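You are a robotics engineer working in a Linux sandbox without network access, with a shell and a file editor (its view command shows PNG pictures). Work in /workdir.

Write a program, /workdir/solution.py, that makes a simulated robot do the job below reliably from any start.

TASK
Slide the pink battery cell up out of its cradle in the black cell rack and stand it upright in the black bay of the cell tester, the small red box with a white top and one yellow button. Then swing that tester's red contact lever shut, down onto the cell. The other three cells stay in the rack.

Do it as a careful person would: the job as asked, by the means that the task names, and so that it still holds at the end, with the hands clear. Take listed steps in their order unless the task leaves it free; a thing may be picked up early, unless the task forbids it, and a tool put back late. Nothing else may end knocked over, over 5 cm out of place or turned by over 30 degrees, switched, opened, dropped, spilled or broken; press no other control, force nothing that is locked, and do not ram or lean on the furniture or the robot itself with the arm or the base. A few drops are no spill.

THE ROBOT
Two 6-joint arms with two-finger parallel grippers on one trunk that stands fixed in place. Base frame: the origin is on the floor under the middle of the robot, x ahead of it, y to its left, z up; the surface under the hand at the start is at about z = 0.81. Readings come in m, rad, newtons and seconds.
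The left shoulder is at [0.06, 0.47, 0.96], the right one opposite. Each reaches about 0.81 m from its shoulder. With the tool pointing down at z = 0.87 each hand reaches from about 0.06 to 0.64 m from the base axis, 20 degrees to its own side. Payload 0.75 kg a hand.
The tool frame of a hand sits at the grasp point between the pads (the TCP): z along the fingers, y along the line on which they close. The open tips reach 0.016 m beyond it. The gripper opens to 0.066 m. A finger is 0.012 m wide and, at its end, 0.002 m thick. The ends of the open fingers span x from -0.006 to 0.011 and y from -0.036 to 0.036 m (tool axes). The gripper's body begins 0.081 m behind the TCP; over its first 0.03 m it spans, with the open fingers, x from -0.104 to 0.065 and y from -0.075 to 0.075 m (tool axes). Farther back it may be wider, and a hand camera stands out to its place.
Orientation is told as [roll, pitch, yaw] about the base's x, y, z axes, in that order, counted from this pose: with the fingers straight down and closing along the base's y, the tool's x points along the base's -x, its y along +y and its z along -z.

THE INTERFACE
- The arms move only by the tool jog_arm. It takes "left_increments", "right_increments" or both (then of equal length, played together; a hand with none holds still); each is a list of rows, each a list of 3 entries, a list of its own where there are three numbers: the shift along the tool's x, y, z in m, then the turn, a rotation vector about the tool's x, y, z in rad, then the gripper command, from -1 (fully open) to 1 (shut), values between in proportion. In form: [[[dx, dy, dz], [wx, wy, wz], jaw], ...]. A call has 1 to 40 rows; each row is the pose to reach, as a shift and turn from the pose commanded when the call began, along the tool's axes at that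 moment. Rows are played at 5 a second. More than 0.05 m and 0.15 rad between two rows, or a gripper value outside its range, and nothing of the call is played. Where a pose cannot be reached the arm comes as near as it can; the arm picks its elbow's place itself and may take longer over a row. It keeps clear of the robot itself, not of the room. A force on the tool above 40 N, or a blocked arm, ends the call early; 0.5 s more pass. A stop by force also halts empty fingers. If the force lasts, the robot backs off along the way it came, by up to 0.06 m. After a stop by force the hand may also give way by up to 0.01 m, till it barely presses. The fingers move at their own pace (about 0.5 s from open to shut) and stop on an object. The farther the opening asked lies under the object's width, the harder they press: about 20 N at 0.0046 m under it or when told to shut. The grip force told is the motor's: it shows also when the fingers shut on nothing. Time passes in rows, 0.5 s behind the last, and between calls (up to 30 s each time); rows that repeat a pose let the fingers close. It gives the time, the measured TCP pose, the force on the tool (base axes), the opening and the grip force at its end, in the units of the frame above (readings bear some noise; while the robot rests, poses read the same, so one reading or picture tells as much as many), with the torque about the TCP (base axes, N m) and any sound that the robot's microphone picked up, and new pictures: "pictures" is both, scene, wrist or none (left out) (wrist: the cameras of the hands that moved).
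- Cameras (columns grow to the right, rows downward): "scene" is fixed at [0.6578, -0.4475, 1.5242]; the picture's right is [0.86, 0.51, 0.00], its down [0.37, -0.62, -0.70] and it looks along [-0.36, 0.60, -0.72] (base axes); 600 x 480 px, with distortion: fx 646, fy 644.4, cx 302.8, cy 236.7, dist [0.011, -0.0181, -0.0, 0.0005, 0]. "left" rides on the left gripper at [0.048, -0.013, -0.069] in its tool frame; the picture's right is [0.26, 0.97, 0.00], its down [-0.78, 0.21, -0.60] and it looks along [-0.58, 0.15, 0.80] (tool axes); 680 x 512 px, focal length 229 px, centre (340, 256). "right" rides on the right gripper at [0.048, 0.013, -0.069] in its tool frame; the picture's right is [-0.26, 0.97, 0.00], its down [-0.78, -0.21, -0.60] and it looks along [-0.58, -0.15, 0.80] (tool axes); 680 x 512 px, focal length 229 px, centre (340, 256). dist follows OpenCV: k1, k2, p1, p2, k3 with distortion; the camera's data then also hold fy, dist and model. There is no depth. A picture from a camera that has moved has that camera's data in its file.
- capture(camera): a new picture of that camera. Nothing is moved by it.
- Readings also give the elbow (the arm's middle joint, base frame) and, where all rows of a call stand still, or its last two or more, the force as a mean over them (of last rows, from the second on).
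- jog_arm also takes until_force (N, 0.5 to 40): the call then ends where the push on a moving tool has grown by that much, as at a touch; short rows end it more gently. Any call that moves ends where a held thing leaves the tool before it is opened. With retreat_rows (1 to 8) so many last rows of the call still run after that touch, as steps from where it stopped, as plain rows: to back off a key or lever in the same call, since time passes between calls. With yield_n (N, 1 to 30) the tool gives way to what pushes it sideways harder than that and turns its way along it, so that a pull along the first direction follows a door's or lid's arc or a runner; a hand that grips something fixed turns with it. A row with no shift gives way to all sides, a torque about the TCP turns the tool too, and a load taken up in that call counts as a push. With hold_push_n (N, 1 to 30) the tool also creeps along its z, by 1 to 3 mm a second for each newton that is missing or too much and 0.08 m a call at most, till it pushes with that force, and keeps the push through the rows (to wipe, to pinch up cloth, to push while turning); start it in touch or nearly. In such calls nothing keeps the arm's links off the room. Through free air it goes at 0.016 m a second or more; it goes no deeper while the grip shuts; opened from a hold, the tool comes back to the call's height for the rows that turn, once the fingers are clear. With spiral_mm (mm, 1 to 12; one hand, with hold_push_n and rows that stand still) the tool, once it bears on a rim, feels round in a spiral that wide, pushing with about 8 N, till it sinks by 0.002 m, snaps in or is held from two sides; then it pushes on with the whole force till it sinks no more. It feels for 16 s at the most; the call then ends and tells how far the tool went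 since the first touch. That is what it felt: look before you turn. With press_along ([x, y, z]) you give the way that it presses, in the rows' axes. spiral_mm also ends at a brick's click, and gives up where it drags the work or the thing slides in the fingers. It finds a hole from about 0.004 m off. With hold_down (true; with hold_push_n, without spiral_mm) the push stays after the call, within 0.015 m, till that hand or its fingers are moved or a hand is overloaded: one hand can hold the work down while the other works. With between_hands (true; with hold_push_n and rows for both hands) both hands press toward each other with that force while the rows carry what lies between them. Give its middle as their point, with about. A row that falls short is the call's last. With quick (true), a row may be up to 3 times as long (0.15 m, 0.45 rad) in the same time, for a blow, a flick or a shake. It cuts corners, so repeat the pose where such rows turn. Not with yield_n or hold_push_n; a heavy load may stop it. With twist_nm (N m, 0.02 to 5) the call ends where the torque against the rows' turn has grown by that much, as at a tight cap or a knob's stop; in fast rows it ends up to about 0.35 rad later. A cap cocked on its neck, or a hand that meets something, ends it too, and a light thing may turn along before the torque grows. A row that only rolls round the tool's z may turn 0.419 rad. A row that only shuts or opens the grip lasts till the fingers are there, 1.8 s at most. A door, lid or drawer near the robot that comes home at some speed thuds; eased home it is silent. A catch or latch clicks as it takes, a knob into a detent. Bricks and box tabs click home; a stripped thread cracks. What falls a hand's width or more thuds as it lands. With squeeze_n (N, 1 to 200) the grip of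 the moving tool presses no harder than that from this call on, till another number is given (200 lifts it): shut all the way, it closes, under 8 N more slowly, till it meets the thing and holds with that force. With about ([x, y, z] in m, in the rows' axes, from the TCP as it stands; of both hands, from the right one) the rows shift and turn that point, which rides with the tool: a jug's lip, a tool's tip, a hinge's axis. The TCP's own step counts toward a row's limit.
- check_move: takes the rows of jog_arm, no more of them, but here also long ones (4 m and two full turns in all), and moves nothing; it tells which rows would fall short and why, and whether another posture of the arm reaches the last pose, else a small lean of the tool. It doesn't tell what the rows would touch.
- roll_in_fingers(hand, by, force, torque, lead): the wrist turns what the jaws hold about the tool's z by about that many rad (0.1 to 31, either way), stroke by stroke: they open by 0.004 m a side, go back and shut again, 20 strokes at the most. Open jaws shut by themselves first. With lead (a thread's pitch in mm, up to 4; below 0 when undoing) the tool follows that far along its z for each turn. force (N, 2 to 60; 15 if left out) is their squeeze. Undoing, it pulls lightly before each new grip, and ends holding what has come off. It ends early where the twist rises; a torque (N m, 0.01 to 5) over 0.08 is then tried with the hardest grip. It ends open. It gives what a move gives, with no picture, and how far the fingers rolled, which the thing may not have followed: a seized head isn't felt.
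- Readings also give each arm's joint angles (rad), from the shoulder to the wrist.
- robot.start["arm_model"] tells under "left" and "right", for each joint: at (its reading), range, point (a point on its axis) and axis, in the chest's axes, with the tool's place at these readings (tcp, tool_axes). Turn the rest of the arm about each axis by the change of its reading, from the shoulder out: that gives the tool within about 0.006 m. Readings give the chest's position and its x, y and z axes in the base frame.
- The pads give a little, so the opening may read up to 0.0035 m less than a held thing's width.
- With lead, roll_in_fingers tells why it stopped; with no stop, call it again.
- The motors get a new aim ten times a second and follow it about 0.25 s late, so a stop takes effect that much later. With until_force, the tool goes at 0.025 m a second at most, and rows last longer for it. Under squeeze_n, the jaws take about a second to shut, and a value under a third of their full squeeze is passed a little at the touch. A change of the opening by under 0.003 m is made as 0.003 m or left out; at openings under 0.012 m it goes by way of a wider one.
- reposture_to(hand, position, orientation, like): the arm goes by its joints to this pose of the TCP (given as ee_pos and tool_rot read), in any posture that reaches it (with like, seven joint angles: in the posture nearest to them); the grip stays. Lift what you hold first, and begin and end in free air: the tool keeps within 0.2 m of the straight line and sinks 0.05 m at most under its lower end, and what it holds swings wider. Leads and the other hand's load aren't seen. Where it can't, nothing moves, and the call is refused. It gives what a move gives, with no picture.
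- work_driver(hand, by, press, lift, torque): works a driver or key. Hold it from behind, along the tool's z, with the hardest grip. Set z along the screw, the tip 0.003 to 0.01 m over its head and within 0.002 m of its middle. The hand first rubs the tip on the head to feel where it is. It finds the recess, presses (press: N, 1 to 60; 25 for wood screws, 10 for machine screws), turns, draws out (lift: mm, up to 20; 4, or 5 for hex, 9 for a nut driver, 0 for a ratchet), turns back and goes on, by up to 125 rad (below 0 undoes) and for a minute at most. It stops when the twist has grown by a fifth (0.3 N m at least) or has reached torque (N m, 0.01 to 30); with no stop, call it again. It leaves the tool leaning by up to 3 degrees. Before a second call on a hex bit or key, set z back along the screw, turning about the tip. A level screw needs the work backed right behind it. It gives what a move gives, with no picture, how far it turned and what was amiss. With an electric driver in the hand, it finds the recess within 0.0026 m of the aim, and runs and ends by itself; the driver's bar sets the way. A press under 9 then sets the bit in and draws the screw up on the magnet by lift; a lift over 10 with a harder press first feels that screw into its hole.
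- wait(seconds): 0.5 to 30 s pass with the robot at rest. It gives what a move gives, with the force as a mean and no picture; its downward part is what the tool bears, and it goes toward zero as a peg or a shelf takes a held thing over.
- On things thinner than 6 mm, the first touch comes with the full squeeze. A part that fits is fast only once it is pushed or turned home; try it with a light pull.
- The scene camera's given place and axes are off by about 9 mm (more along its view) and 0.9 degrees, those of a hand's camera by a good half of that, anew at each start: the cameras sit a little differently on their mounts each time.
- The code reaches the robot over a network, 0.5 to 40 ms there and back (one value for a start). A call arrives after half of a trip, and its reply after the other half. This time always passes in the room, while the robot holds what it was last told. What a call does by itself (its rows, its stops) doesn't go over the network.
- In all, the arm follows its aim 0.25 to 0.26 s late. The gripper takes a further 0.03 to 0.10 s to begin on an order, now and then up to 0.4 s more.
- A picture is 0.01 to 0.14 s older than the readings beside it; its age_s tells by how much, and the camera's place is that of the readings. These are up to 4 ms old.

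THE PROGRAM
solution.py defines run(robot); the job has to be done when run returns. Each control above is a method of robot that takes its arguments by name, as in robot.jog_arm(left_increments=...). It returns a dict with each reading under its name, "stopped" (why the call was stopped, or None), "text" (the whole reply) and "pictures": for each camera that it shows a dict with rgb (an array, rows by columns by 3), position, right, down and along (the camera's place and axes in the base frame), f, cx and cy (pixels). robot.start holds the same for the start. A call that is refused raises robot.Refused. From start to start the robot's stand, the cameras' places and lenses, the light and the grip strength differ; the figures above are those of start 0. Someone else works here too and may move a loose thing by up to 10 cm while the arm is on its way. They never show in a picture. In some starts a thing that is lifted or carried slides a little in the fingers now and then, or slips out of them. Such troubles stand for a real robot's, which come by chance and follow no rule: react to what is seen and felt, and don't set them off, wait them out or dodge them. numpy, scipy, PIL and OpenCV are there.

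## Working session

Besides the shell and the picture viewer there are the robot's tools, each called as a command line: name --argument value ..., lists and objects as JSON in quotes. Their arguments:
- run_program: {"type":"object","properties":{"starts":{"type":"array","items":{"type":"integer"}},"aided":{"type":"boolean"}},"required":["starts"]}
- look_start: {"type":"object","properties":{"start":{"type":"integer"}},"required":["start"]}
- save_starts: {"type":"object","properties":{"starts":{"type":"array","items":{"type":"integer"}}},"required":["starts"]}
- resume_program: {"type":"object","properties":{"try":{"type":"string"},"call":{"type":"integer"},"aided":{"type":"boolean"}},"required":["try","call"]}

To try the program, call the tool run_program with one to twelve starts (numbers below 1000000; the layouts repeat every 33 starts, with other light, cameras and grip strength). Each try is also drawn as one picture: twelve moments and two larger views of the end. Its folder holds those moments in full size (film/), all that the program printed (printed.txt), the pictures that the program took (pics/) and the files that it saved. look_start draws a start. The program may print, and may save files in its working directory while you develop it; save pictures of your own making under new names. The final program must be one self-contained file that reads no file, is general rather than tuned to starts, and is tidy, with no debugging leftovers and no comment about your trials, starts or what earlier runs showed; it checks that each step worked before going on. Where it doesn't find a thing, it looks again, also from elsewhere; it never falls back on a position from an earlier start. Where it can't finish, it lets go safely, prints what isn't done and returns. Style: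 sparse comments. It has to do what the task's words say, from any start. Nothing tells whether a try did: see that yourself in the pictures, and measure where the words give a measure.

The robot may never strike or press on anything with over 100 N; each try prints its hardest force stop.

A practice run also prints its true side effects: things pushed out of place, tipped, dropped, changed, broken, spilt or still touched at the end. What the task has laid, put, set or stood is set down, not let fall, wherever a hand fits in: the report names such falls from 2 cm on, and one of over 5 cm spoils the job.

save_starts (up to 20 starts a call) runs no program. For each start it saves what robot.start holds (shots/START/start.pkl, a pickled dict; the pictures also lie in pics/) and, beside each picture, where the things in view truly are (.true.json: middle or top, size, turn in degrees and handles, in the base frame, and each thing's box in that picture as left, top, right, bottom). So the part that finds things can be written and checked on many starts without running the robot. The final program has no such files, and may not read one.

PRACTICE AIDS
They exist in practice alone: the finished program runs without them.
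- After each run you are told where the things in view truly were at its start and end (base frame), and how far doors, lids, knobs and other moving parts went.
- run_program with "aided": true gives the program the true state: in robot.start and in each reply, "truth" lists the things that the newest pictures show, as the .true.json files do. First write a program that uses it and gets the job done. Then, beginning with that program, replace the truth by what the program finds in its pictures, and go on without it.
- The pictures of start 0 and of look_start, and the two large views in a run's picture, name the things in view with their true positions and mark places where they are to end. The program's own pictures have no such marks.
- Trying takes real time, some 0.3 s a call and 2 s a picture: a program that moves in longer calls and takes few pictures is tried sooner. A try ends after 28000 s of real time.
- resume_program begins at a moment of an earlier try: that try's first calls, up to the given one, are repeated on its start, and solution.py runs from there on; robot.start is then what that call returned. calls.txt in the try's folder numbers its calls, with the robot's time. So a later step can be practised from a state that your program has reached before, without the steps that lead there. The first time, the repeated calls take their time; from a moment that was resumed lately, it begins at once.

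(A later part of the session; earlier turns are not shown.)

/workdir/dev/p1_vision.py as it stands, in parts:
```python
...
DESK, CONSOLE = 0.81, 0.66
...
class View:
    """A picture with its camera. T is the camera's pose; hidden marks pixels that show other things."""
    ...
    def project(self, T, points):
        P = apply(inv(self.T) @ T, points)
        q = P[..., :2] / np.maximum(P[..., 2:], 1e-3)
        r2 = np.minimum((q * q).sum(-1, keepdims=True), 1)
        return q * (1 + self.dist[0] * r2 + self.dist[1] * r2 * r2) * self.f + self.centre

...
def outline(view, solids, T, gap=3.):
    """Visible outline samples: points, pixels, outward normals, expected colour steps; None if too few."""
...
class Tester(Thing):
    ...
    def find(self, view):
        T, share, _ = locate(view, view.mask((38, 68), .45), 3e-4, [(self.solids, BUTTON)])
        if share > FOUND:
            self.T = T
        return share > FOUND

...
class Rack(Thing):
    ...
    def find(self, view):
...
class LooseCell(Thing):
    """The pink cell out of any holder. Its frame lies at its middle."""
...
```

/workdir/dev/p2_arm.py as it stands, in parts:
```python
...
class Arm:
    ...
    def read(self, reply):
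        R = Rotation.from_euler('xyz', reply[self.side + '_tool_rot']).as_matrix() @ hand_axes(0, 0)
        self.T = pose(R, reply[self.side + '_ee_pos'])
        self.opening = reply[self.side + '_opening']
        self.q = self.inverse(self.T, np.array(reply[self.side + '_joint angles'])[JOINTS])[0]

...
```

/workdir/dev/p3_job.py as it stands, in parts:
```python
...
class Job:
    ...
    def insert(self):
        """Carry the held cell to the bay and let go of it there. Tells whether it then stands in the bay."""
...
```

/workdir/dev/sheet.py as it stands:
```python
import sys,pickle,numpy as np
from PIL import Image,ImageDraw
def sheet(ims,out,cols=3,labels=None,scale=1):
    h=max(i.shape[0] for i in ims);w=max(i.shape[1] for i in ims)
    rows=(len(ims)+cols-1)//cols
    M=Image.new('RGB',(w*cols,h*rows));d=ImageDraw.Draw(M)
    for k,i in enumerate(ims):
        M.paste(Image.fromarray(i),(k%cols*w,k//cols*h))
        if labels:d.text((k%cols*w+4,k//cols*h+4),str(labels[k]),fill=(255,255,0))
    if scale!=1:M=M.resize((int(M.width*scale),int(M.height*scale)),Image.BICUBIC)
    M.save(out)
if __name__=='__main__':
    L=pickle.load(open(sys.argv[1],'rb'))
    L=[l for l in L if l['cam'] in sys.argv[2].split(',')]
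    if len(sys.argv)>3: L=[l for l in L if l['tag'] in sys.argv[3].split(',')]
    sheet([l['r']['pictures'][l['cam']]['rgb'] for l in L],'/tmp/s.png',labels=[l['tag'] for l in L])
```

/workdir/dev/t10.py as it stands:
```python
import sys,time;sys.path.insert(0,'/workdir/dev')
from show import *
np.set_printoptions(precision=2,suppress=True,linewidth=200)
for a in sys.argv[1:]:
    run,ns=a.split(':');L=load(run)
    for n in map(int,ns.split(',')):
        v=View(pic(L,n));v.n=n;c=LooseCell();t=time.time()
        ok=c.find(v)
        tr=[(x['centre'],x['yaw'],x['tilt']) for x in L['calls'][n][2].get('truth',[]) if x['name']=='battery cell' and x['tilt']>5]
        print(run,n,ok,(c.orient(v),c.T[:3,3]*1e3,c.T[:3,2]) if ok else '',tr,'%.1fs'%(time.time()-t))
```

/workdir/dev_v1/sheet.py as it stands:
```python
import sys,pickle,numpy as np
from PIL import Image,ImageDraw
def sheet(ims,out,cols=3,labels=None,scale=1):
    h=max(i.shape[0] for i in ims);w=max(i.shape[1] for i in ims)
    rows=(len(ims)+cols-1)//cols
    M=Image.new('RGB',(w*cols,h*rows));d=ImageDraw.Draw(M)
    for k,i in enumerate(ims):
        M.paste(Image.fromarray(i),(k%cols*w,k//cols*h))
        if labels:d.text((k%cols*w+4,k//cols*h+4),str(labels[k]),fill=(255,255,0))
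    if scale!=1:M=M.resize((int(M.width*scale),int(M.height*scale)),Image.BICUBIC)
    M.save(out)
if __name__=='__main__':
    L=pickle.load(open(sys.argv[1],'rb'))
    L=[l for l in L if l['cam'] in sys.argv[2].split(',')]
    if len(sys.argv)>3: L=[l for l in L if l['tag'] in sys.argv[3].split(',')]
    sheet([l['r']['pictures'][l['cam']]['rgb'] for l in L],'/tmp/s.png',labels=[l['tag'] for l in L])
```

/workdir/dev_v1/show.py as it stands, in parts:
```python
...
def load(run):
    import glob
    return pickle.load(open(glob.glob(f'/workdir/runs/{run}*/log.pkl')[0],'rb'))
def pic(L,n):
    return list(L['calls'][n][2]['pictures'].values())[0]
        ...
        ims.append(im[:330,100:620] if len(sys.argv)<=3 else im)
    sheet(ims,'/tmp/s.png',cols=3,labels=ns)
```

run_program --starts '[0,1,5,6,8,10]' --aided true

```text
start 0: the program ran to its end; ended at 355 s after 216 calls; force stops 0; side effects: none; picture: runs/016_start0/film.png
truly, at the start (base frame, m): battery cell middle [0.522, 0.08, 0.849], turned -90.0 degrees; cell tester bay top [0.535, -0.072, 0.841], turned -90.0 degrees; cell tester bay contact lever middle [0.535, -0.041, 0.93], turned to 95.0 degrees (shut 0.0, open 95.0); cell tester test button middle [0.54, -0.132, 0.843], slid to -0.0 (shut 0.0, open 0.003); clamp meter second range knob middle [0.525, -0.365, 0.854], turned to 0.0 degrees (shut 0.0, open 150.0); clamp meter middle [0.526, -0.367, 0.827], turned -168.0 degrees; cell tester middle [0.57, -0.1, 0.862], turned -90.0 degrees; battery cell middle [0.522, 0.034, 0.849], turned -90.0 degrees; battery cell middle [0.522, 0.126, 0.849], turned -90.0 degrees; second clamp meter jaw trigger middle [0.56, -0.411, 0.827], turned to -0.0 degrees (shut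 0.0, open 28.0); second power console direct current switch middle [0.695, -0.29, 0.91], turned to -7.0 degrees (shut -7.0, open 7.0); cell rack middle [0.55, 0.08, 0.823], turned -90.0 degrees; battery cell middle [0.578, 0.126, 0.849], turned -90.0 degrees; second power console direct voltage knob middle [0.691, -0.39, 0.93], turned to 0.0 degrees (shut 0.0, open 240.0); second desk right drawer middle [0.482, -0.34, 0.691], slid to 0.0 (shut 0.0, open 0.32)
truly, at the end (base frame, m): battery cell middle [0.535, -0.073, 0.873], turned 114.0 degrees; cell tester bay top [0.535, -0.072, 0.841], turned -90.0 degrees; cell tester bay contact lever middle [0.535, -0.065, 0.911], turned to 0.9 degrees (shut 0.0, open 95.0); clamp meter second range knob middle [0.525, -0.365, 0.854], turned to 0.0 degrees (shut 0.0, open 150.0); clamp meter middle [0.526, -0.367, 0.827], turned -168.0 degrees; second clamp meter jaw trigger middle [0.56, -0.411, 0.827], turned to -0.0 degrees (shut 0.0, open 28.0); battery cell middle [0.527, 0.125, 0.849], turned -89.0 degrees; second power console direct voltage knob middle [0.691, -0.39, 0.93], turned to 0.0 degrees (shut 0.0, open 240.0); cell tester test button middle [0.54, -0.132, 0.843], slid to -0.0 (shut 0.0, open 0.003); second power console direct current switch middle [0.695, -0.29, 0.91], turned to -7.0 degrees (shut -7.0, open 7.0); second desk right drawer middle [0.482, -0.34, 0.691], slid to 0.0 (shut 0.0, open 0.32); second power console emergency stop button middle [0.67, 0.535, 0.89], slid to 0.0 (shut 0.0, open 0.008); battery cell middle [0.583, 0.127, 0.849], turned -89.0 degrees; second power console voltage knob middle [0.691, 0.22, 0.925], turned to -0.0 degrees (shut 0.0, open 228.0); second desk left drawer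 middle [0.482, 0.26, 0.691], slid to 0.0 (shut 0.0, open 0.32); second milliammeter input switch middle [0.734, -0.419, 1.245], turned to -7.0 degrees (shut -7.0, open 7.0)
truly, parts that move: cell tester bay contact lever turns from 0 (shut) to 95 (open) degrees: 95 at the start, 0.4 to 95 on the way, 0.9 at the end; cell tester test button slides from 0 (shut) to 3 (open) mm: -0 at the start, -0 to -0 on the way, -0 at the end; clamp meter second range knob turns from 0 (shut) to 150 (open) degrees: 0 at the start, 0 to 0 on the way, 0 at the end; second clamp meter jaw trigger turns from 0 (shut) to 28 (open) degrees: -0 at the start, -0 to -0 on the way, -0 at the end; second power console direct current switch turns from -7 (shut) to 7 (open) degrees: -7 at the start, -7 to -7 on the way, -7 at the end; second power console direct voltage knob turns from 0 (shut) to 240 (open) degrees: 0 at the start, 0 to 0 on the way, 0 at the end; second desk right drawer slides from 0 (shut) to 320 (open) mm: 0 at the start, 0 to 0 on the way, 0 at the end; second power console emergency stop button slides from 0 (shut) to 8 (open) mm: 0 at the start, 0 to 0 on the way, 0 at the end
! the cell slid in the fingers
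 ! the cell slid in the fingers
 ! test drop
 ! the right arm: stopped in row 8 (right hand): the held thing left the tool; the commanded pose is now the measured one
 ! the pink cell is not where it was
 ! the right arm: stopped in row 6 (right hand): the held thing left the tool; the commanded pose is now the measured one
 Done: the pink cell stands in the bay and the lever is shut.

start 1: the program ran to its end; ended at 112 s after 70 calls; force stops 0; side effects: none; picture: runs/016_start1/film.png
truly, at the start (base frame, m): battery cell middle [0.522, 0.18, 0.849], turned -90.0 degrees; cell tester bay top [0.535, 0.028, 0.841], turned -90.0 degrees; cell tester bay contact lever middle [0.535, 0.059, 0.93], turned to 95.0 degrees (shut 0.0, open 95.0); battery cell middle [0.522, 0.134, 0.849], turned -90.0 degrees; battery cell middle [0.522, 0.226, 0.849], turned -90.0 degrees; cell rack middle [0.55, 0.18, 0.823], turned -90.0 degrees; battery cell middle [0.578, 0.226, 0.849], turned -90.0 degrees; cell tester test button middle [0.54, -0.032, 0.843], slid to -0.0 (shut 0.0, open 0.003); cell tester middle [0.57, 0.0, 0.862], turned -90.0 degrees; clamp meter second range knob middle [0.525, -0.265, 0.854], turned to 0.0 degrees (shut 0.0, open 150.0); clamp meter middle [0.526, -0.267, 0.827], turned -168.0 degrees; second power console voltage knob middle [0.691, 0.32, 0.925], turned to -0.0 degrees (shut 0.0, open 228.0); second desk left drawer middle [0.482, 0.36, 0.691], slid to 0.0 (shut 0.0, open 0.32); second clamp meter jaw trigger middle [0.56, -0.311, 0.827], turned to -0.0 degrees (shut 0.0, open 28.0)
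truly, at the end (base frame, m): battery cell middle [0.534, 0.027, 0.873], turned 107.0 degrees; cell tester bay top [0.535, 0.028, 0.841], turned -90.0 degrees; cell tester bay contact lever middle [0.535, 0.035, 0.911], turned to 0.9 degrees (shut 0.0, open 95.0); clamp meter second range knob middle [0.525, -0.265, 0.854], turned to 0.0 degrees (shut 0.0, open 150.0); battery cell middle [0.523, 0.226, 0.849], turned -89.0 degrees; clamp meter middle [0.526, -0.267, 0.827], turned -168.0 degrees; second clamp meter jaw trigger middle [0.56, -0.311, 0.827], turned to -0.0 degrees (shut 0.0, open 28.0); battery cell middle [0.579, 0.227, 0.849], turned -89.0 degrees; battery cell middle [0.524, 0.134, 0.849], turned -89.0 degrees; cell rack middle [0.551, 0.18, 0.823], turned -89.0 degrees; second power console voltage knob middle [0.691, 0.32, 0.925], turned to -0.0 degrees (shut 0.0, open 228.0); second power console direct voltage knob middle [0.691, -0.29, 0.93], turned to 0.0 degrees (shut 0.0, open 240.0); second desk right drawer middle [0.482, -0.24, 0.691], slid to 0.0 (shut 0.0, open 0.32)
truly, parts that move: cell tester bay contact lever turns from 0 (shut) to 95 (open) degrees: 95 at the start, 0.5 to 95 on the way, 0.9 at the end; cell tester test button slides from 0 (shut) to 3 (open) mm: -0 at the start, -0 to -0 on the way, -0 at the end; clamp meter second range knob turns from 0 (shut) to 150 (open) degrees: 0 at the start, 0 to 0 on the way, 0 at the end; second power console voltage knob turns from 0 (shut) to 228 (open) degrees: -0 at the start, -0 to -0 on the way, -0 at the end; second desk left drawer slides from 0 (shut) to 320 (open) mm: 0 at the start, 0 to 0 on the way, 0 at the end; second clamp meter jaw trigger turns from 0 (shut)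 to 28 (open) degrees: -0 at the start, -0 to -0 on the way, -0 at the end; second power console direct voltage knob turns from 0 (shut) to 240 (open) degrees: 0 at the start, 0 to 0 on the way, 0 at the end; second desk right drawer slides from 0 (shut) to 320 (open) mm: 0 at the start, 0 to 0 on the way, 0 at the end
! test drop
 Done: the pink cell stands in the bay and the lever is shut.

start 5: the program ran to its end; ended at 189 s after 117 calls; force stops 0; side effects: none; picture: runs/016_start5/film.png
truly, at the start (base frame, m): battery cell middle [0.522, 0.13, 0.849], turned -90.0 degrees; cell tester bay top [0.535, -0.022, 0.841], turned -90.0 degrees; cell tester bay contact lever middle [0.535, 0.009, 0.93], turned to 95.0 degrees (shut 0.0, open 95.0); battery cell middle [0.522, 0.176, 0.849], turned -90.0 degrees; battery cell middle [0.522, 0.084, 0.849], turned -90.0 degrees; cell tester test button middle [0.54, -0.082, 0.843], slid to -0.0 (shut 0.0, open 0.003); cell rack middle [0.55, 0.13, 0.823], turned -90.0 degrees; battery cell middle [0.578, 0.176, 0.849], turned -90.0 degrees; cell tester middle [0.57, -0.05, 0.862], turned -90.0 degrees; clamp meter middle [0.526, -0.317, 0.827], turned -168.0 degrees; second clamp meter jaw trigger middle [0.56, -0.361, 0.827], turned to -0.0 degrees (shut 0.0, open 28.0); second power console voltage knob middle [0.691, 0.27, 0.925], turned to -0.0 degrees (shut 0.0, open 228.0); second power console direct current switch middle [0.695, -0.24, 0.91], turned to -7.0 degrees (shut -7.0, open 7.0); second desk left drawer middle [0.482, 0.31, 0.691], slid to 0.0 (shut 0.0, open 0.32); second desk right drawer middle [0.482, -0.29, 0.691], slid to 0.0 (shut 0.0, open 0.32); second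 power console direct voltage knob middle [0.691, -0.34, 0.93], turned to 0.0 degrees (shut 0.0, open 240.0)
truly, at the end (base frame, m): battery cell middle [0.536, -0.025, 0.873], turned -80.0 degrees; cell tester bay top [0.535, -0.023, 0.841], turned -90.0 degrees; cell tester bay contact lever middle [0.535, -0.016, 0.911], turned to 0.9 degrees (shut 0.0, open 95.0); clamp meter second range knob middle [0.525, -0.315, 0.854], turned to 0.0 degrees (shut 0.0, open 150.0); clamp meter middle [0.526, -0.317, 0.827], turned -168.0 degrees; second clamp meter jaw trigger middle [0.56, -0.361, 0.827], turned to -0.0 degrees (shut 0.0, open 28.0); battery cell middle [0.522, 0.176, 0.849], turned -90.0 degrees; second power console direct voltage knob middle [0.691, -0.34, 0.93], turned to 0.0 degrees (shut 0.0, open 240.0); battery cell middle [0.578, 0.176, 0.849], turned -90.0 degrees; second power console voltage knob middle [0.691, 0.27, 0.925], turned to -0.0 degrees (shut 0.0, open 228.0); second desk right drawer middle [0.482, -0.29, 0.691], slid to 0.0 (shut 0.0, open 0.32); battery cell middle [0.522, 0.084, 0.849], turned -90.0 degrees; cell rack middle [0.55, 0.13, 0.823], turned -90.0 degrees; second power console direct current switch middle [0.695, -0.24, 0.91], turned to -7.0 degrees (shut -7.0, open 7.0); cell tester test button middle [0.541, -0.083, 0.843], slid to -0.0 (shut 0.0, open 0.003); second logic module first input switch middle [0.734, 0.382, 1.23], turned to -7.0 degrees (shut -7.0, open 7.0)
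truly, parts that move: cell tester bay contact lever turns from 0 (shut) to 95 (open) degrees: 95 at the start, 0.7 to 95 on the way, 0.9 at the end; cell tester test button slides from 0 (shut) to 3 (open) mm: -0 at the start, -0 to -0 on the way, -0 at the end; second clamp meter jaw trigger turns from 0 (shut) to 28 (open) degrees: -0 at the start, -0 to -0 on the way, -0 at the end; second power console voltage knob turns from 0 (shut) to 228 (open) degrees: -0 at the start, -0 to -0 on the way, -0 at the end; second power console direct current switch turns from -7 (shut) to 7 (open) degrees: -7 at the start, -7 to -7 on the way, -7 at the end; second desk left drawer slides from 0 (shut) to 320 (open) mm: 0 at the start, 0 to 0 on the way, 0 at the end; second desk right drawer slides from 0 (shut) to 320 (open) mm: 0 at the start, 0 to 0 on the way, 0 at the end; second power console direct voltage knob turns from 0 (shut) to 240 (open) degrees: 0 at the start, 0 to 0 on the way, 0 at the end
! test drop
 ! the pink cell is not where it was
 Done: the pink cell stands in the bay and the lever is shut.

start 6: the program ran to its end; ended at 255 s after 158 calls; force stops 0; side effects: none; picture: runs/016_start6/film.png
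truly, at the start (base frame, m): battery cell middle [0.522, 0.08, 0.849], turned -90.0 degrees; cell tester bay top [0.535, -0.072, 0.841], turned -90.0 degrees; cell tester bay contact lever middle [0.535, -0.041, 0.93], turned to 95.0 degrees (shut 0.0, open 95.0); battery cell middle [0.522, 0.034, 0.849], turned -90.0 degrees; battery cell middle [0.522, 0.126, 0.849], turned -90.0 degrees; cell tester test button middle [0.54, -0.132, 0.843], slid to -0.0 (shut 0.0, open 0.003); cell rack middle [0.55, 0.08, 0.823], turned -90.0 degrees; battery cell middle [0.578, 0.126, 0.849], turned -90.0 degrees; cell tester middle [0.57, -0.1, 0.862], turned -90.0 degrees; clamp meter second range knob middle [0.525, -0.365, 0.854], turned to 0.0 degrees (shut 0.0, open 150.0); clamp meter middle [0.526, -0.367, 0.827], turned -168.0 degrees
truly, at the end (base frame, m): battery cell middle [0.535, -0.071, 0.873], turned -101.0 degrees; cell tester bay top [0.535, -0.072, 0.841], turned -90.0 degrees; cell tester bay contact lever middle [0.535, -0.064, 0.911], turned to 0.8 degrees (shut 0.0, open 95.0); clamp meter second range knob middle [0.525, -0.365, 0.854], turned to 0.0 degrees (shut 0.0, open 150.0); clamp meter middle [0.526, -0.367, 0.827], turned -168.0 degrees; second clamp meter jaw trigger middle [0.56, -0.411, 0.827], turned to -0.0 degrees (shut 0.0, open 28.0); second power console direct voltage knob middle [0.691, -0.39, 0.93], turned to 0.0 degrees (shut 0.0, open 240.0); battery cell middle [0.521, 0.124, 0.849], turned -89.0 degrees; cell tester test button middle [0.54, -0.132, 0.843], slid to -0.0 (shut 0.0, open 0.003); second desk right drawer middle [0.482, -0.34, 0.691], slid to 0.0 (shut 0.0, open 0.32); second power console start button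 middle [0.695, 0.412, 0.89], slid to -0.0 (shut 0.0, open 0.003); second power console direct current switch middle [0.695, -0.29, 0.91], turned to -7.0 degrees (shut -7.0, open 7.0); second power console emergency stop button middle [0.67, 0.535, 0.89], slid to 0.0 (shut 0.0, open 0.008); second power console stop button middle [0.695, 0.47, 0.89], slid to -0.0 (shut 0.0, open 0.003); battery cell middle [0.577, 0.125, 0.849], turned -89.0 degrees; second power console voltage knob middle [0.691, 0.22, 0.925], turned to -0.0 degrees (shut 0.0, open 228.0)
truly, parts that move: cell tester bay contact lever turns from 0 (shut) to 95 (open) degrees: 95 at the start, 0.5 to 95 on the way, 0.8 at the end; cell tester test button slides from 0 (shut) to 3 (open) mm: -0 at the start, -0 to -0 on the way, -0 at the end; clamp meter second range knob turns from 0 (shut) to 150 (open) degrees: 0 at the start, 0 to 0 on the way, 0 at the end; second power console start button slides from 0 (shut) to 3 (open) mm: -0 at the start, -0 to -0 on the way, -0 at the end; second desk left drawer slides from 0 (shut) to 320 (open) mm: 0 at the start, 0 to 0 on the way, 0 at the end; second power console voltage knob turns from 0 (shut) to 228 (open) degrees: -0 at the start, -0 to -0 on the way, -0 at the end; second power console direct current switch turns from -7 (shut) to 7 (open) degrees: -7 at the start, -7 to -7 on the way, -7 at the end; second logic module gate knob turns from 0 (shut) to 100 (open) degrees: -0 at the start, -0 to -0 on the way, -0 at the end
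! test drop
 ! the left arm: stopped in row 6 (left hand): the held thing left the tool; the commanded pose is now the measured one
 ! the right arm cannot reach [0.5 0.  1. ]
 Done: the pink cell stands in the bay and the lever is shut.

start 8: the program ran to its end; ended at 127 s after 75 calls; force stops 0; side effects: none; picture: runs/016_start8/film.png
truly, at the start (base frame, m): battery cell middle [0.522, 0.13, 0.849], turned -90.0 degrees; cell tester bay top [0.535, -0.022, 0.841], turned -90.0 degrees; cell tester bay contact lever middle [0.535, 0.009, 0.93], turned to 95.0 degrees (shut 0.0, open 95.0); battery cell middle [0.522, 0.084, 0.849], turned -90.0 degrees; battery cell middle [0.522, 0.176, 0.849], turned -90.0 degrees; cell tester test button middle [0.54, -0.082, 0.843], slid to -0.0 (shut 0.0, open 0.003); cell rack middle [0.55, 0.13, 0.823], turned -90.0 degrees; battery cell middle [0.578, 0.176, 0.849], turned -90.0 degrees; clamp meter second range knob middle [0.525, -0.315, 0.854], turned to 0.0 degrees (shut 0.0, open 150.0); cell tester middle [0.57, -0.05, 0.862], turned -90.0 degrees; clamp meter middle [0.526, -0.317, 0.827], turned -168.0 degrees
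truly, at the end (base frame, m): battery cell middle [0.535, -0.021, 0.873], turned 100.0 degrees; cell tester bay top [0.535, -0.022, 0.841], turned -90.0 degrees; cell tester bay contact lever middle [0.535, -0.015, 0.91], turned to 0.7 degrees (shut 0.0, open 95.0); clamp meter second range knob middle [0.525, -0.315, 0.854], turned to 0.0 degrees (shut 0.0, open 150.0); clamp meter middle [0.526, -0.317, 0.827], turned -168.0 degrees; second clamp meter jaw trigger middle [0.56, -0.361, 0.827], turned to -0.0 degrees (shut 0.0, open 28.0); battery cell middle [0.521, 0.176, 0.849], turned -90.0 degrees; battery cell middle [0.577, 0.176, 0.849], turned -90.0 degrees; second power console voltage knob middle [0.691, 0.27, 0.925], turned to -0.0 degrees (shut 0.0, open 228.0); battery cell middle [0.521, 0.084, 0.849], turned -90.0 degrees; cell rack middle [0.549, 0.13, 0.823], turned -90.0 degrees; second desk right drawer middle [0.482, -0.29, 0.691], slid to 0.0 (shut 0.0, open 0.32); second power console start button middle [0.695, 0.462, 0.89], slid to -0.0 (shut 0.0, open 0.003); cell tester test button middle [0.54, -0.082, 0.843], slid to -0.0 (shut 0.0, open 0.003); second power console stop button middle [0.695, 0.52, 0.89], slid to -0.0 (shut 0.0, open 0.003); second power console emergency stop button middle [0.67, 0.585, 0.89], slid to 0.0 (shut 0.0, open 0.008)
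truly, parts that move: cell tester bay contact lever turns from 0 (shut) to 95 (open) degrees: 95 at the start, 0.6 to 95 on the way, 0.7 at the end; cell tester test button slides from 0 (shut) to 3 (open) mm: -0 at the start, -0 to -0 on the way, -0 at the end; clamp meter second range knob turns from 0 (shut) to 150 (open) degrees: 0 at the start, 0 to 0 on the way, 0 at the end; second clamp meter jaw trigger turns from 0 (shut) to 28 (open) degrees: -0 at the start, -0 to -0 on the way, -0 at the end; second power console direct voltage knob turns from 0 (shut) to 240 (open) degrees: 0 at the start, 0 to 0 on the way, 0 at the end; second desk right drawer slides from 0 (shut) to 320 (open) mm: 0 at the start, 0 to 0 on the way, 0 at the end; second power console direct current switch turns from -7 (shut) to 7 (open) degrees: -7 at the start, -7 to -7 on the way, -7 at the end; second power console voltage knob turns from 0 (shut) to 228 (open) degrees: -0 at the start, -0 to -0 on the way, -0 at the end
! test drop
 Done: the pink cell stands in the bay and the lever is shut.

start 10: the program crashed; ended at 38 s after 24 calls; force stops 0; side effects: none; picture: runs/016_start10/film.png
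truly, at the start (base frame, m): battery cell middle [0.522, 0.18, 0.849], turned -90.0 degrees; cell tester bay top [0.535, 0.028, 0.841], turned -90.0 degrees; cell tester bay contact lever middle [0.535, 0.059, 0.93], turned to 95.0 degrees (shut 0.0, open 95.0); battery cell middle [0.522, 0.226, 0.849], turned -90.0 degrees; battery cell middle [0.522, 0.134, 0.849], turned -90.0 degrees; battery cell middle [0.578, 0.226, 0.849], turned -90.0 degrees; cell tester test button middle [0.54, -0.032, 0.843], slid to -0.0 (shut 0.0, open 0.003); cell rack middle [0.55, 0.18, 0.823], turned -90.0 degrees; clamp meter second range knob middle [0.525, -0.265, 0.854], turned to 0.0 degrees (shut 0.0, open 150.0); clamp meter middle [0.526, -0.267, 0.827], turned -168.0 degrees; cell tester middle [0.57, 0.0, 0.862], turned -90.0 degrees; second power console voltage knob middle [0.691, 0.32, 0.925], turned to -0.0 degrees (shut 0.0, open 228.0); second clamp meter jaw trigger middle [0.56, -0.311, 0.827], turned to -0.0 degrees (shut 0.0, open 28.0); second desk left drawer middle [0.482, 0.36, 0.691], slid to 0.0 (shut 0.0, open 0.32); second desk right drawer middle [0.482, -0.24, 0.691], slid to 0.0 (shut 0.0, open 0.32); second power console direct current switch middle [0.695, -0.19, 0.91], turned to -7.0 degrees (shut -7.0, open 7.0)
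truly, at the end (base frame, m): battery cell middle [0.446, 0.098, 0.819], turned -123.0 degrees; cell tester bay top [0.535, 0.028, 0.841], turned -90.0 degrees; cell tester bay contact lever middle [0.535, 0.059, 0.93], turned to 95.0 degrees (shut 0.0, open 95.0); clamp meter second range knob middle [0.525, -0.265, 0.854], turned to 0.0 degrees (shut 0.0, open 150.0); battery cell middle [0.522, 0.227, 0.849], turned -90.0 degrees; clamp meter middle [0.526, -0.267, 0.827], turned -168.0 degrees; second clamp meter jaw trigger middle [0.56, -0.311, 0.827], turned to -0.0 degrees (shut 0.0, open 28.0); battery cell middle [0.578, 0.227, 0.849], turned -90.0 degrees; battery cell middle [0.522, 0.135, 0.849], turned -90.0 degrees; cell rack middle [0.55, 0.181, 0.823], turned -90.0 degrees; second power console voltage knob middle [0.691, 0.32, 0.925], turned to -0.0 degrees (shut 0.0, open 228.0); second power console direct voltage knob middle [0.691, -0.29, 0.93], turned to 0.0 degrees (shut 0.0, open 240.0); second power console start button middle [0.695, 0.512, 0.89], slid to -0.0 (shut 0.0, open 0.003); second desk right drawer middle [0.482, -0.24, 0.691], slid to 0.0 (shut 0.0, open 0.32); second logic module gate knob middle [0.73, 0.312, 1.23], turned to -0.0 degrees (shut 0.0, open 100.0)
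truly, parts that move: cell tester bay contact lever turns from 0 (shut) to 95 (open) degrees: 95 at the start, 95 to 95 on the way, 95 at the end; cell tester test button slides from 0 (shut) to 3 (open) mm: -0 at the start, -0 to -0 on the way, -0 at the end; clamp meter second range knob turns from 0 (shut) to 150 (open) degrees: 0 at the start, 0 to 0 on the way, 0 at the end; second power console voltage knob turns from 0 (shut) to 228 (open) degrees: -0 at the start, -0 to -0 on the way, -0 at the end; second clamp meter jaw trigger turns from 0 (shut) to 28 (open) degrees: -0 at the start, -0 to -0 on the way, -0 at the end; second desk left drawer slides from 0 (shut) to 320 (open) mm: 0 at the start, 0 to 0 on the way, 0 at the end; second desk right drawer slides from 0 (shut) to 320 (open) mm: 0 at the start, 0 to 0 on the way, 0 at the end; second power console direct current switch turns from -7 (shut) to 7 (open) degrees: -7 at the start, -7 to -7 on the way, -7 at the end
! test drop
Traceback (most recent call last):
  File "solution.py", line 1185, in run
    _run(TAP)
    ~~~~^^^^^
  File "solution.py", line 1129, in run
    job.seat_cell()
    ~~~~~~~~~~~~~^^
  File "solution.py", line 1059, in seat_cell
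    self.pick(source)
    ~~~~~~~~~^^^^^^^^
  File "solution.py", line 918, in pick
    arm = self.plan_pick(source.cell)[0]
          ~~~~~~~~~~~~~~^^^^^^^^^^^^^
  File "solution.py", line 865, in plan_pick
    cost, *plan = min(plans, key=lambda p: p[0])
                  ~~~^^^^^^^^^^^^^^^^^^^^^^^^^^^
ValueError: min() iterable argument is empty
```

```bash
cd /workdir && cat > dev/res.py <<'EOF'
import sys,glob;sys.path.insert(0,'/workdir/dev')
from show import *
for d in sorted(glob.glob(f'/workdir/runs/{sys.argv[1]}*'),key=lambda d:int(d.split('start')[1])):
    try: L=pickle.load(open(d+'/log.pkl','rb'))
    except Exception: print(d,'no log');continue
    t=open(d+'/dev.txt').read().split('\n')
    ev=[' '.join(l.split())[:46] for l in t if l.strip().startswith(('STOP','SOUND','FEEL','Not done','left ','right ','bay head','lever ','!','inside','slide','end'))]
    last={};mv=[];tilt=None
    for i,(n,k,r) in enumerate(L['calls']):
        for x in r.get('truth',[]):
            if x['name'] in('cell rack','cell tester','clamp meter'):
                p=np.array(x['centre'])
                if x['name'] in last and norm(p-last[x['name']])>.0045: mv.append(f"{i}:{x['name']} {np.round((p-last[x['name']])*1e3)} yaw {x['yaw']}")
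                last[x['name']]=p
            if x['name']=='battery cell' and abs(x['centre'][2]-.873)<.002: tilt=x['tilt']
    print(d.split('/')[-1],'|',' ; '.join(ev),'|',mv,'tilt',tilt)
EOF
python dev/res.py 016; python dev/t10.py 016_start10:24
```

```text
016_start0 | right 16 70 ; slide 17 -17.7 ; ! the cell slid in the fingers ; right 16 70 ; slide 35 -24.0 ; ! the cell slid in the fingers ; right 16 70 ; ! test drop ; slide 63 7.5 ; end 63 57 7.5 1.12 0.89 ; slide 66 18.9 ; end 66 36 18.9 1.17 0.91 ; slide 70 18.6 ; end 70 35 18.6 1.12 0.87 ; right -5 120 ; STOP 83 stopped in row 8 (right hand): the hel ; ! the right arm: stopped in row 8 (right hand) ; slide 90 7.2 ; end 90 57 7.2 1.15 0.91 ; slide 93 7.2 ; end 93 43 7.2 1.12 0.92 ; ! the pink cell is not where it was ; slide 103 5.7 ; end 103 60 5.7 1.12 0.93 ; right -5 120 ; slide 118 -7.5 ; STOP 119 stopped in row 6 (right hand): the he ; SOUND 119 heard: thud ; ! the right arm: stopped in row 6 (right hand) ; slide 125 4.5 ; slide 128 13.5 ; end 128 47 13.5 1.07 0.65 ; right -10 110 ; bay heading 0 inf ; slide 148 7.8 ; slide 168 3.3 ; slide 171 10.2 ; end 171 49 10.2 1.35 0.65 ; right 0 70 ; bay heading 4 0.0 ; inside? [1.7 0.6] -0.9 ; inside? [-1.1 -0.3] -8.8 ; lever right 4 62 0.0 ; lever angle 2 | [] tilt 0
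016_start1 | left 0 70 ; ! test drop ; slide 26 10.2 ; end 26 54 10.2 1.1 0.75 ; left 5 80 ; bay heading 4 0.0 ; inside? [-0.2 0.2] -7.0 ; lever left -4 62 0.0 ; lever angle 2 | [] tilt 0
016_start5 | left 0 70 ; ! test drop ; slide 26 8.4 ; end 26 57 8.4 1.06 0.63 ; left -10 120 ; ! the pink cell is not where it was ; slide 37 8.4 ; end 37 57 8.4 1.09 0.66 ; left -10 90 ; slide 48 -3.9 ; bay heading 0 inf ; slide 73 7.5 ; end 73 61 7.5 1.08 0.68 ; left 0 70 ; bay heading 0 1.1 ; slide 91 -3.0 ; inside? [ 0.5 -1. ] -7.4 ; lever left -12 66 0.2 ; lever angle 3 | [] tilt 0
016_start6 | right 16 70 ; slide 20 -6.3 ; ! test drop ; slide 32 9.0 ; end 32 57 9.0 1.05 0.74 ; left -15 110 ; slide 50 -6.0 ; STOP 51 stopped in row 6 (left hand): the held ; SOUND 51 heard: thud ; ! the left arm: stopped in row 6 (left hand):  ; slide 58 11.1 ; end 58 51 11.1 1.11 0.78 ; right -15 120 ; ! the right arm cannot reach [0.5 0. 1. ] ; slide 62 11.4 ; end 62 51 11.4 1.14 0.79 ; slide 65 12.0 ; end 65 49 12.0 1.08 0.81 ; right -10 120 ; slide 81 -7.5 ; bay heading 0 inf ; slide 113 9.6 ; end 113 55 9.6 1.08 0.72 ; right 0 70 ; bay heading 8 0.0 ; inside? [ 0.1 -0.4] -8.5 ; lever right 4 62 0.0 ; lever angle 2 | [] tilt 0
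016_start8 | left 0 70 ; ! test drop ; slide 28 6.6 ; end 28 53 6.6 1.29 0.95 ; right -10 54 ; bay heading 12 0.1 ; inside? [-0.7 -0.1] -8.5 ; lever right 16 66 0.2 ; lever angle 2 | [] tilt 0
016_start10 | left 0 70 ; ! test drop | [] tilt None
end 24 50 11.4 1.03 1.08
016_start10 24 True (np.False_, array([470.93,  60.6 , 866.55]), array([-0.59, -0.25,  0.77])) [([0.446, 0.098, 0.819], -123.0, 90)] 0.7s
```

```bash
cd /workdir && sed -n 4,24p runs/016_start0/dev.txt | cut -c1-140; echo ...; grep -n -A16 "^right -5 120" runs/016_start0/dev.txt | cut -c1-140 | head -42; python - <<'EOF'
import sys;sys.path.insert(0,'/workdir/dev')
from show import *
L=load('016_start0')
for i in list(range(12,20))+list(range(31,37))+list(range(78,85))+list(range(114,121)):
    n,k,r=L['calls'][i]
    t=[(x['centre'],x['tilt']) for x in r.get('truth',[]) if x['name']=='battery cell'][:1]+[(x['centre'],x['yaw'],x['tilt']) for x in r.get('truth',[]) if x['name']=='cell rack']
    print(i,n[:3],r.get('time'),r.get('right_opening'),r.get('right_gripper_force'),r.get('right_force'),t if n=='capture' else '')
EOF
```

```text
5 move r [ 441.4   19.1 1003.2] err [ 0.4  0.  -9. ] 1.1 deg F [-12.1, -19.5, -3.4] q 1.05 0.96
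6 fit 13 0.96 [-13.9  -5.8  -6.2] [ 1.4  4.  -0.7]
right 16 70
7 move r [451.5  49.  900.9] err [ 0.5 -0.9 -3.9] 0.5 deg F [-6.2, -16.4, 4.7] q 1.31 0.76
8 fit 13 0.90 [ 19.8 -16.3   5.5] [ 0.1 -1.6 -3. ]
9 move r [503.5  43.4 851.1] err [ 1.8 -0.5 -1. ] 0.1 deg F [-8.6, -11.9, 5.7] q 1.18 0.69
10 fit 13 0.86 [2.7 3.2 3.5] [ 0.2 -0.4 -0.3]
11 move r [533.2  54.1 853.3] err [ 0.1 -0.9 -3.8] 0.4 deg F [-12.7, -19.0, 7.5] q 1.00 0.66
12 move r [533.2  54.1 853.3] err [-0.3  0.9 -0.8] 0.4 deg F [-1.0, -3.5, -7.1] q 1.00 0.67
13 fit 13 0.78 [-0.7  2.1 -0.1] [0.1 0.3 0.1]
14 move r [534.8  56.7 853.3] err [-0.1  0.2 -1.7] 0.2 deg F [-14.2, -20.0, 7.0] q 0.97 0.66
16 move r [536.1  56.8 884.8] err [-0.  -0.1 -4.7] 0.6 deg F [4.6, 5.9, -8.7] q 0.96 0.67
slide 17 -17.7
17 fit 11 0.66 [ 0.   0.5 -1.4] [0.2 0.4 1.1]
18 move r [536.1  56.7 869.8] err [0.2 0.9 0.3] 0.2 deg F [-12.4, -19.3, 5.9] q 0.95 0.67
! the cell slid in the fingers
20 move r [483.1  42.8 892.8] err [-0.9 -0.2 -3. ] 0.5 deg F [11.8, 20.2, -8.5] q 1.25 0.73
21 move r [464.5  37.6 990. ] err [-1.8  0.6 -0.9] 0.3 deg F [1.2, -0.9, -8.4] q 1.26 0.78
22 move r [ 320. -380. 1070.] err [-3.8 -0.5  6.4] 2.0 deg F [1.2, 1.4, -9.1] q 2.11 1.19
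24 move r [ 457.9    2.7 1003.2] err [-0.5  1.6 -7.7] 0.8 deg F [-13.4, -19.0, -5.3] q 1.12 0.87
25 fit 13 0.95 [-12.3  -2.5  -3.5] [ 2.   3.9 -0.3]
...
74:right -5 120
75-72 move r [456.8  16.4 967.1] err [ 1.1  0.1 -2.3] 0.7 deg F [-10.0, -14.1, -2.4] q 0.47 1.46
76-73 move r [451.9   7.  882.8] err [-1.4 -1.6 -3.3] 0.7 deg F [18.2, 27.5, -1.4] q 0.93 1.11
77-74 fit 1 0.88 [ -5.1  -0.8 -13.3] [0.  1.9 0.4]
78-75 move r [439.3  -1.3 854.2] err [-0.7 -2.1 -1.7] 0.2 deg F [15.5, 23.9, -3.7] q 1.06 1.02
79-76 fit 1 0.81 [-0.5 -1.4  0.1] [-0.2 -2.5  0.2]
80-77 move r [437.1  -6.2 827. ] err [ 0.3 -0.2  1.3] 0.4 deg F [4.5, 10.1, 9.0] q 1.15 0.91
81-78 fit 1 0.83 [-0.1 -1.7  1.8] [ 0.3 -0.7  0.1]
82-79 move r [439.1  -7.5 825. ] err [-1.5  1.1  3.1] 0.2 deg F [2.1, 8.7, 11.1] q 1.16 0.90
83-80 move r [439.1  -7.5 825. ] err [-0.3  1.3  3.1] 0.4 deg F [-1.5, 0.8, 6.7] q 1.16 0.89
84-81 move r [439.1  -7.5 825. ] err [-0.1  1.8  2.9] 0.5 deg F [-4.1, -4.9, 8.9] q 1.16 0.89
85-  STOP 83 stopped in row 8 (right hand): the held thing left the tool; the commanded pose is now the measured one
86-! the right arm: stopped in row 8 (right hand): the held thing left the tool; the commanded pose is now the measured one
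87-85 move r [412.5  -9.6 919.2] err [-0.9 -0.6 -4.8] 0.3 deg F [12.1, 20.7, -2.5] q 1.18 1.05
88-86 move r [402.7 -11.6 990. ] err [-1.1  0.  -2.5] 0.3 deg F [-1.0, -0.6, -9.2] q 1.05 1.24
89-87 move r [ 320. -380. 1070.] err [-4.2  0.8  6.6] 1.6 deg F [10.1, 6.5, 4.5] q 2.10 1.20
90-89 move r [ 361.5  -53.9 1003.2] err [ 1.  -0.  -7.3] 1.1 deg F [-5.8, -16.3, -4.5] q 1.47 1.08
--
111:right -5 120
112-104 move r [442.3 -19.1 964.6] err [ 2.9 -1.3 -5. ] 0.6 deg F [-7.1, -10.9, -1.0] q 1.10 1.09
113-105 move r [445.1 -26.  879.9] err [ 0.4 -1.9 -2.5] 0.3 deg F [2.0, 4.6, 6.3] q 1.28 0.87
114-106 fit 1 0.72 [-4.8  0.2  9.4] [1.1 1.3 0.1]
115-107 move r [455.9 -25.1 849.8] err [ 1.2  0.8 -1.1] 0.4 deg F [-12.8, -18.7, 1.4] q 1.23 0.85
116-108 fit 1 0.83 [-2.6  0.1 -3.9] [ 0.2  1.1 -0.3]
117-109 move r [452.6 -28.7 824.6] err [ 0.6 -0.4  3.5] 0.5 deg F [0.3, 2.3, 9.4] q 1.26 0.82
118-110 move r [452.6 -28.7 824.6] err [1.  1.5 3.3] 0.6 deg F [-13.6, -18.9, 6.2] q 1.25 0.81
119-111 move r [452.6 -28.7 824.6] err [1.  1.1 3.2] 0.5 deg F [7.2, 11.1, 10.4] q 1.26 0.81
120-112 fit 1 0.77 [-1.1 -0.6  0.1] [-0.1 -0.3 -0.4]
121-113 move r [452.9 -29.4 823.7] err [0.6 2.2 4. ] 0.4 deg F [4.5, 8.7, 13.5] q 1.26 0.81
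122-114 move r [452.9 -29.4 823.7] err [0.7 2.  3.9] 0.7 deg F [1.0, 4.5, 11.8] q 1.27 0.80
123-115 move r [452.9 -29.4 823.7] err [0.7 1.8 4. ] 0.7 deg F [-1.1, -1.5, 9.7] q 1.27 0.80
124-117 move r [452.5 -26.8 867.2] err [-1.  -2.6 -9.2] 1.0 deg F [-1.4, -1.6, -9.7] q 1.24 0.88
125-slide 118 -7.5
126-118 fit 1 0.71 [ 3.4 -0.4  7. ] [ 0.   0.4 -0. ]
127-  STOP 119 stopped in row 6 (right hand): the held thing left the tool; the commanded pose is now the measured one
12 jog 19.0 0.0309 0.1 [-1.0, -3.5, -7.1] 
13 cap None None None None [([0.523, 0.08, 0.849], 0), ([0.551, 0.08, 0.823], -90.0, 0)]
14 jog 20.3 0.0309 0.0 [-14.2, -20.0, 7.0] 
15 jog 21.6 0.017 20.3 [-14.3, -19.8, 5.6] 
16 jog 24.0 0.017 19.8 [4.6, 5.9, -8.7] 
17 cap None None None None [([0.526, 0.08, 0.86], 1), ([0.552, 0.08, 0.823], -90.0, 0)]
18 jog 25.7 0.017 19.7 [-12.4, -19.3, 5.9] 
19 jog 27.0 0.025 0.1 [-14.1, -21.3, 5.5] 
31 cap None None None None [([0.526, 0.081, 0.849], 0), ([0.553, 0.081, 0.823], -90.0, 0)]
32 jog 53.0 0.0309 0.0 [-11.1, -17.0, 7.1] 
33 jog 54.3 0.0169 19.4 [-13.5, -20.6, 7.7] 
34 jog 56.7 0.0185 0.1 [10.3, 17.7, -8.8] 
35 cap None None None None [([0.527, 0.08, 0.849], 0), ([0.555, 0.079, 0.823], -89.0, 0)]
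36 jog 58.2 0.0169 20.1 [-12.2, -20.4, 9.7] 
78 cap None None None None [([0.434, 0.003, 0.819], 90), ([0.556, 0.08, 0.823], -89.0, 0)]
79 jog 135.9 0.0302 0.1 [2.1, 8.7, 11.1] 
80 jog 137.0 0.0309 0.0 [-1.5, 0.8, 6.7] 
81 jog 138.1 0.03 0.1 [-4.1, -4.9, 8.9] 
82 jog 139.4 0.0169 19.8 [-2.5, -0.5, 7.6] 
83 jog 142.1 0.0 15.4 [-3.2, -5.4, -0.9] 
84 jog 143.4 0.025 0.0 [-1.9, -3.3, 0.7] 
114 jog 199.3 0.0302 0.0 [1.0, 4.5, 11.8] 
115 jog 200.4 0.0306 0.1 [-1.1, -1.5, 9.7] 
116 jog 201.7 0.017 19.8 [-0.2, 1.1, 6.6] 
117 jog 203.8 0.0169 20.3 [-1.4, -1.6, -9.7] 
118 cap None None None None [([0.445, -0.019, 0.85], 90), ([0.556, 0.08, 0.823], -89.0, 0)]
119 jog 206.3 0.0 14.2 [0.1, -0.8, -1.3] 
120 jog 207.7 0.025 0.0 [2.3, 4.4, 1.8] 
```

```bash
cd /workdir && cat > dev/t11.py <<'EOF'
import sys,time;sys.path.insert(0,'/workdir/dev')
from show import *
ims=[];lab=[]
for a in sys.argv[1:]:
    run,ns=a.split(':');L=load(run)
    for n in map(int,ns.split(',')):
        v=View(pic(L,n));v.n=n;c=LooseCell()
        if not c.find(v): continue
        x=v.project(c.T,c.solids[0].points);lo,hi=x.min(0),x.max(0);m=((lo+hi)//2).astype(int);r=int(max(hi-lo)*.7)+4;k=200/(2*r)
        im=cv2.resize(np.pad(np.uint8(v.rgb),((r,r),(r,r),(0,0)))[m[1]:m[1]+2*r,m[0]:m[0]+2*r],(200,200),interpolation=cv2.INTER_CUBIC)
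        for q in outline(v,c.solids,c.T)[1]: cv2.circle(im,tuple(int(z) for z in (q-m+r+.5)*k),0,(0,255,0),-1)
        ims.append(im);lab.append(f'{run[-2:]} {n} z%.2f h%d'%(c.T[2,2],(c.T[2,3]-DESK)*1e3))
sheet(ims,'/tmp/s.png',cols=7,labels=lab)
EOF
python dev/t11.py 016_start0:63,66,70,90,93,103,128,171 016_start1:26 016_start5:26,37,73 016_start6:32,58,62,65,113 016_start8:28 016_start10:24 015_start4:39
```

```text
Traceback (most recent call last):
  File "/workdir/dev/t11.py", line 7, in <module>
    v=View(pic(L,n));v.n=n;c=LooseCell()
           ~~~^^^^^
  File "/workdir/dev/show.py", line 9, in pic
    return list(L['calls'][n][2]['pictures'].values())[0]
                ~~~~~~~~~~^^^
IndexError: list index out of range
```

View /tmp/s.png

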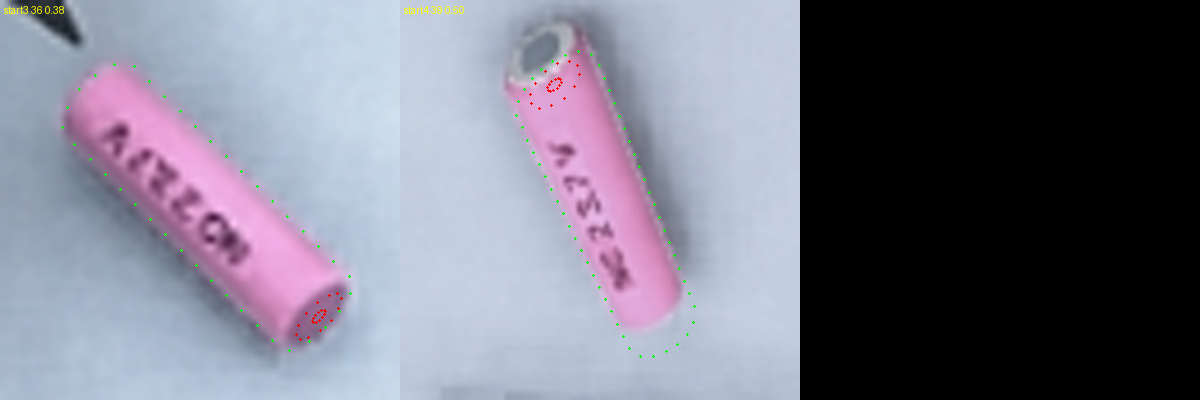

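```bash
cd /workdir && sed -i "s#glob.glob(f'/workdir/runs/{run}\*/log.pkl')\[0\]#sorted(glob.glob(f'/workdir/runs/{run}*/log.pkl'),key=len)[0]#" dev/show.py && python dev/t11.py 016_start0:63,66,70,90,93,103,128,171 016_start1:26 016_start5:26,37,73 016_start6:32,58,62,65,113 016_start8:28 016_start10:24 015_start4:39
```

```text
(no output)
```

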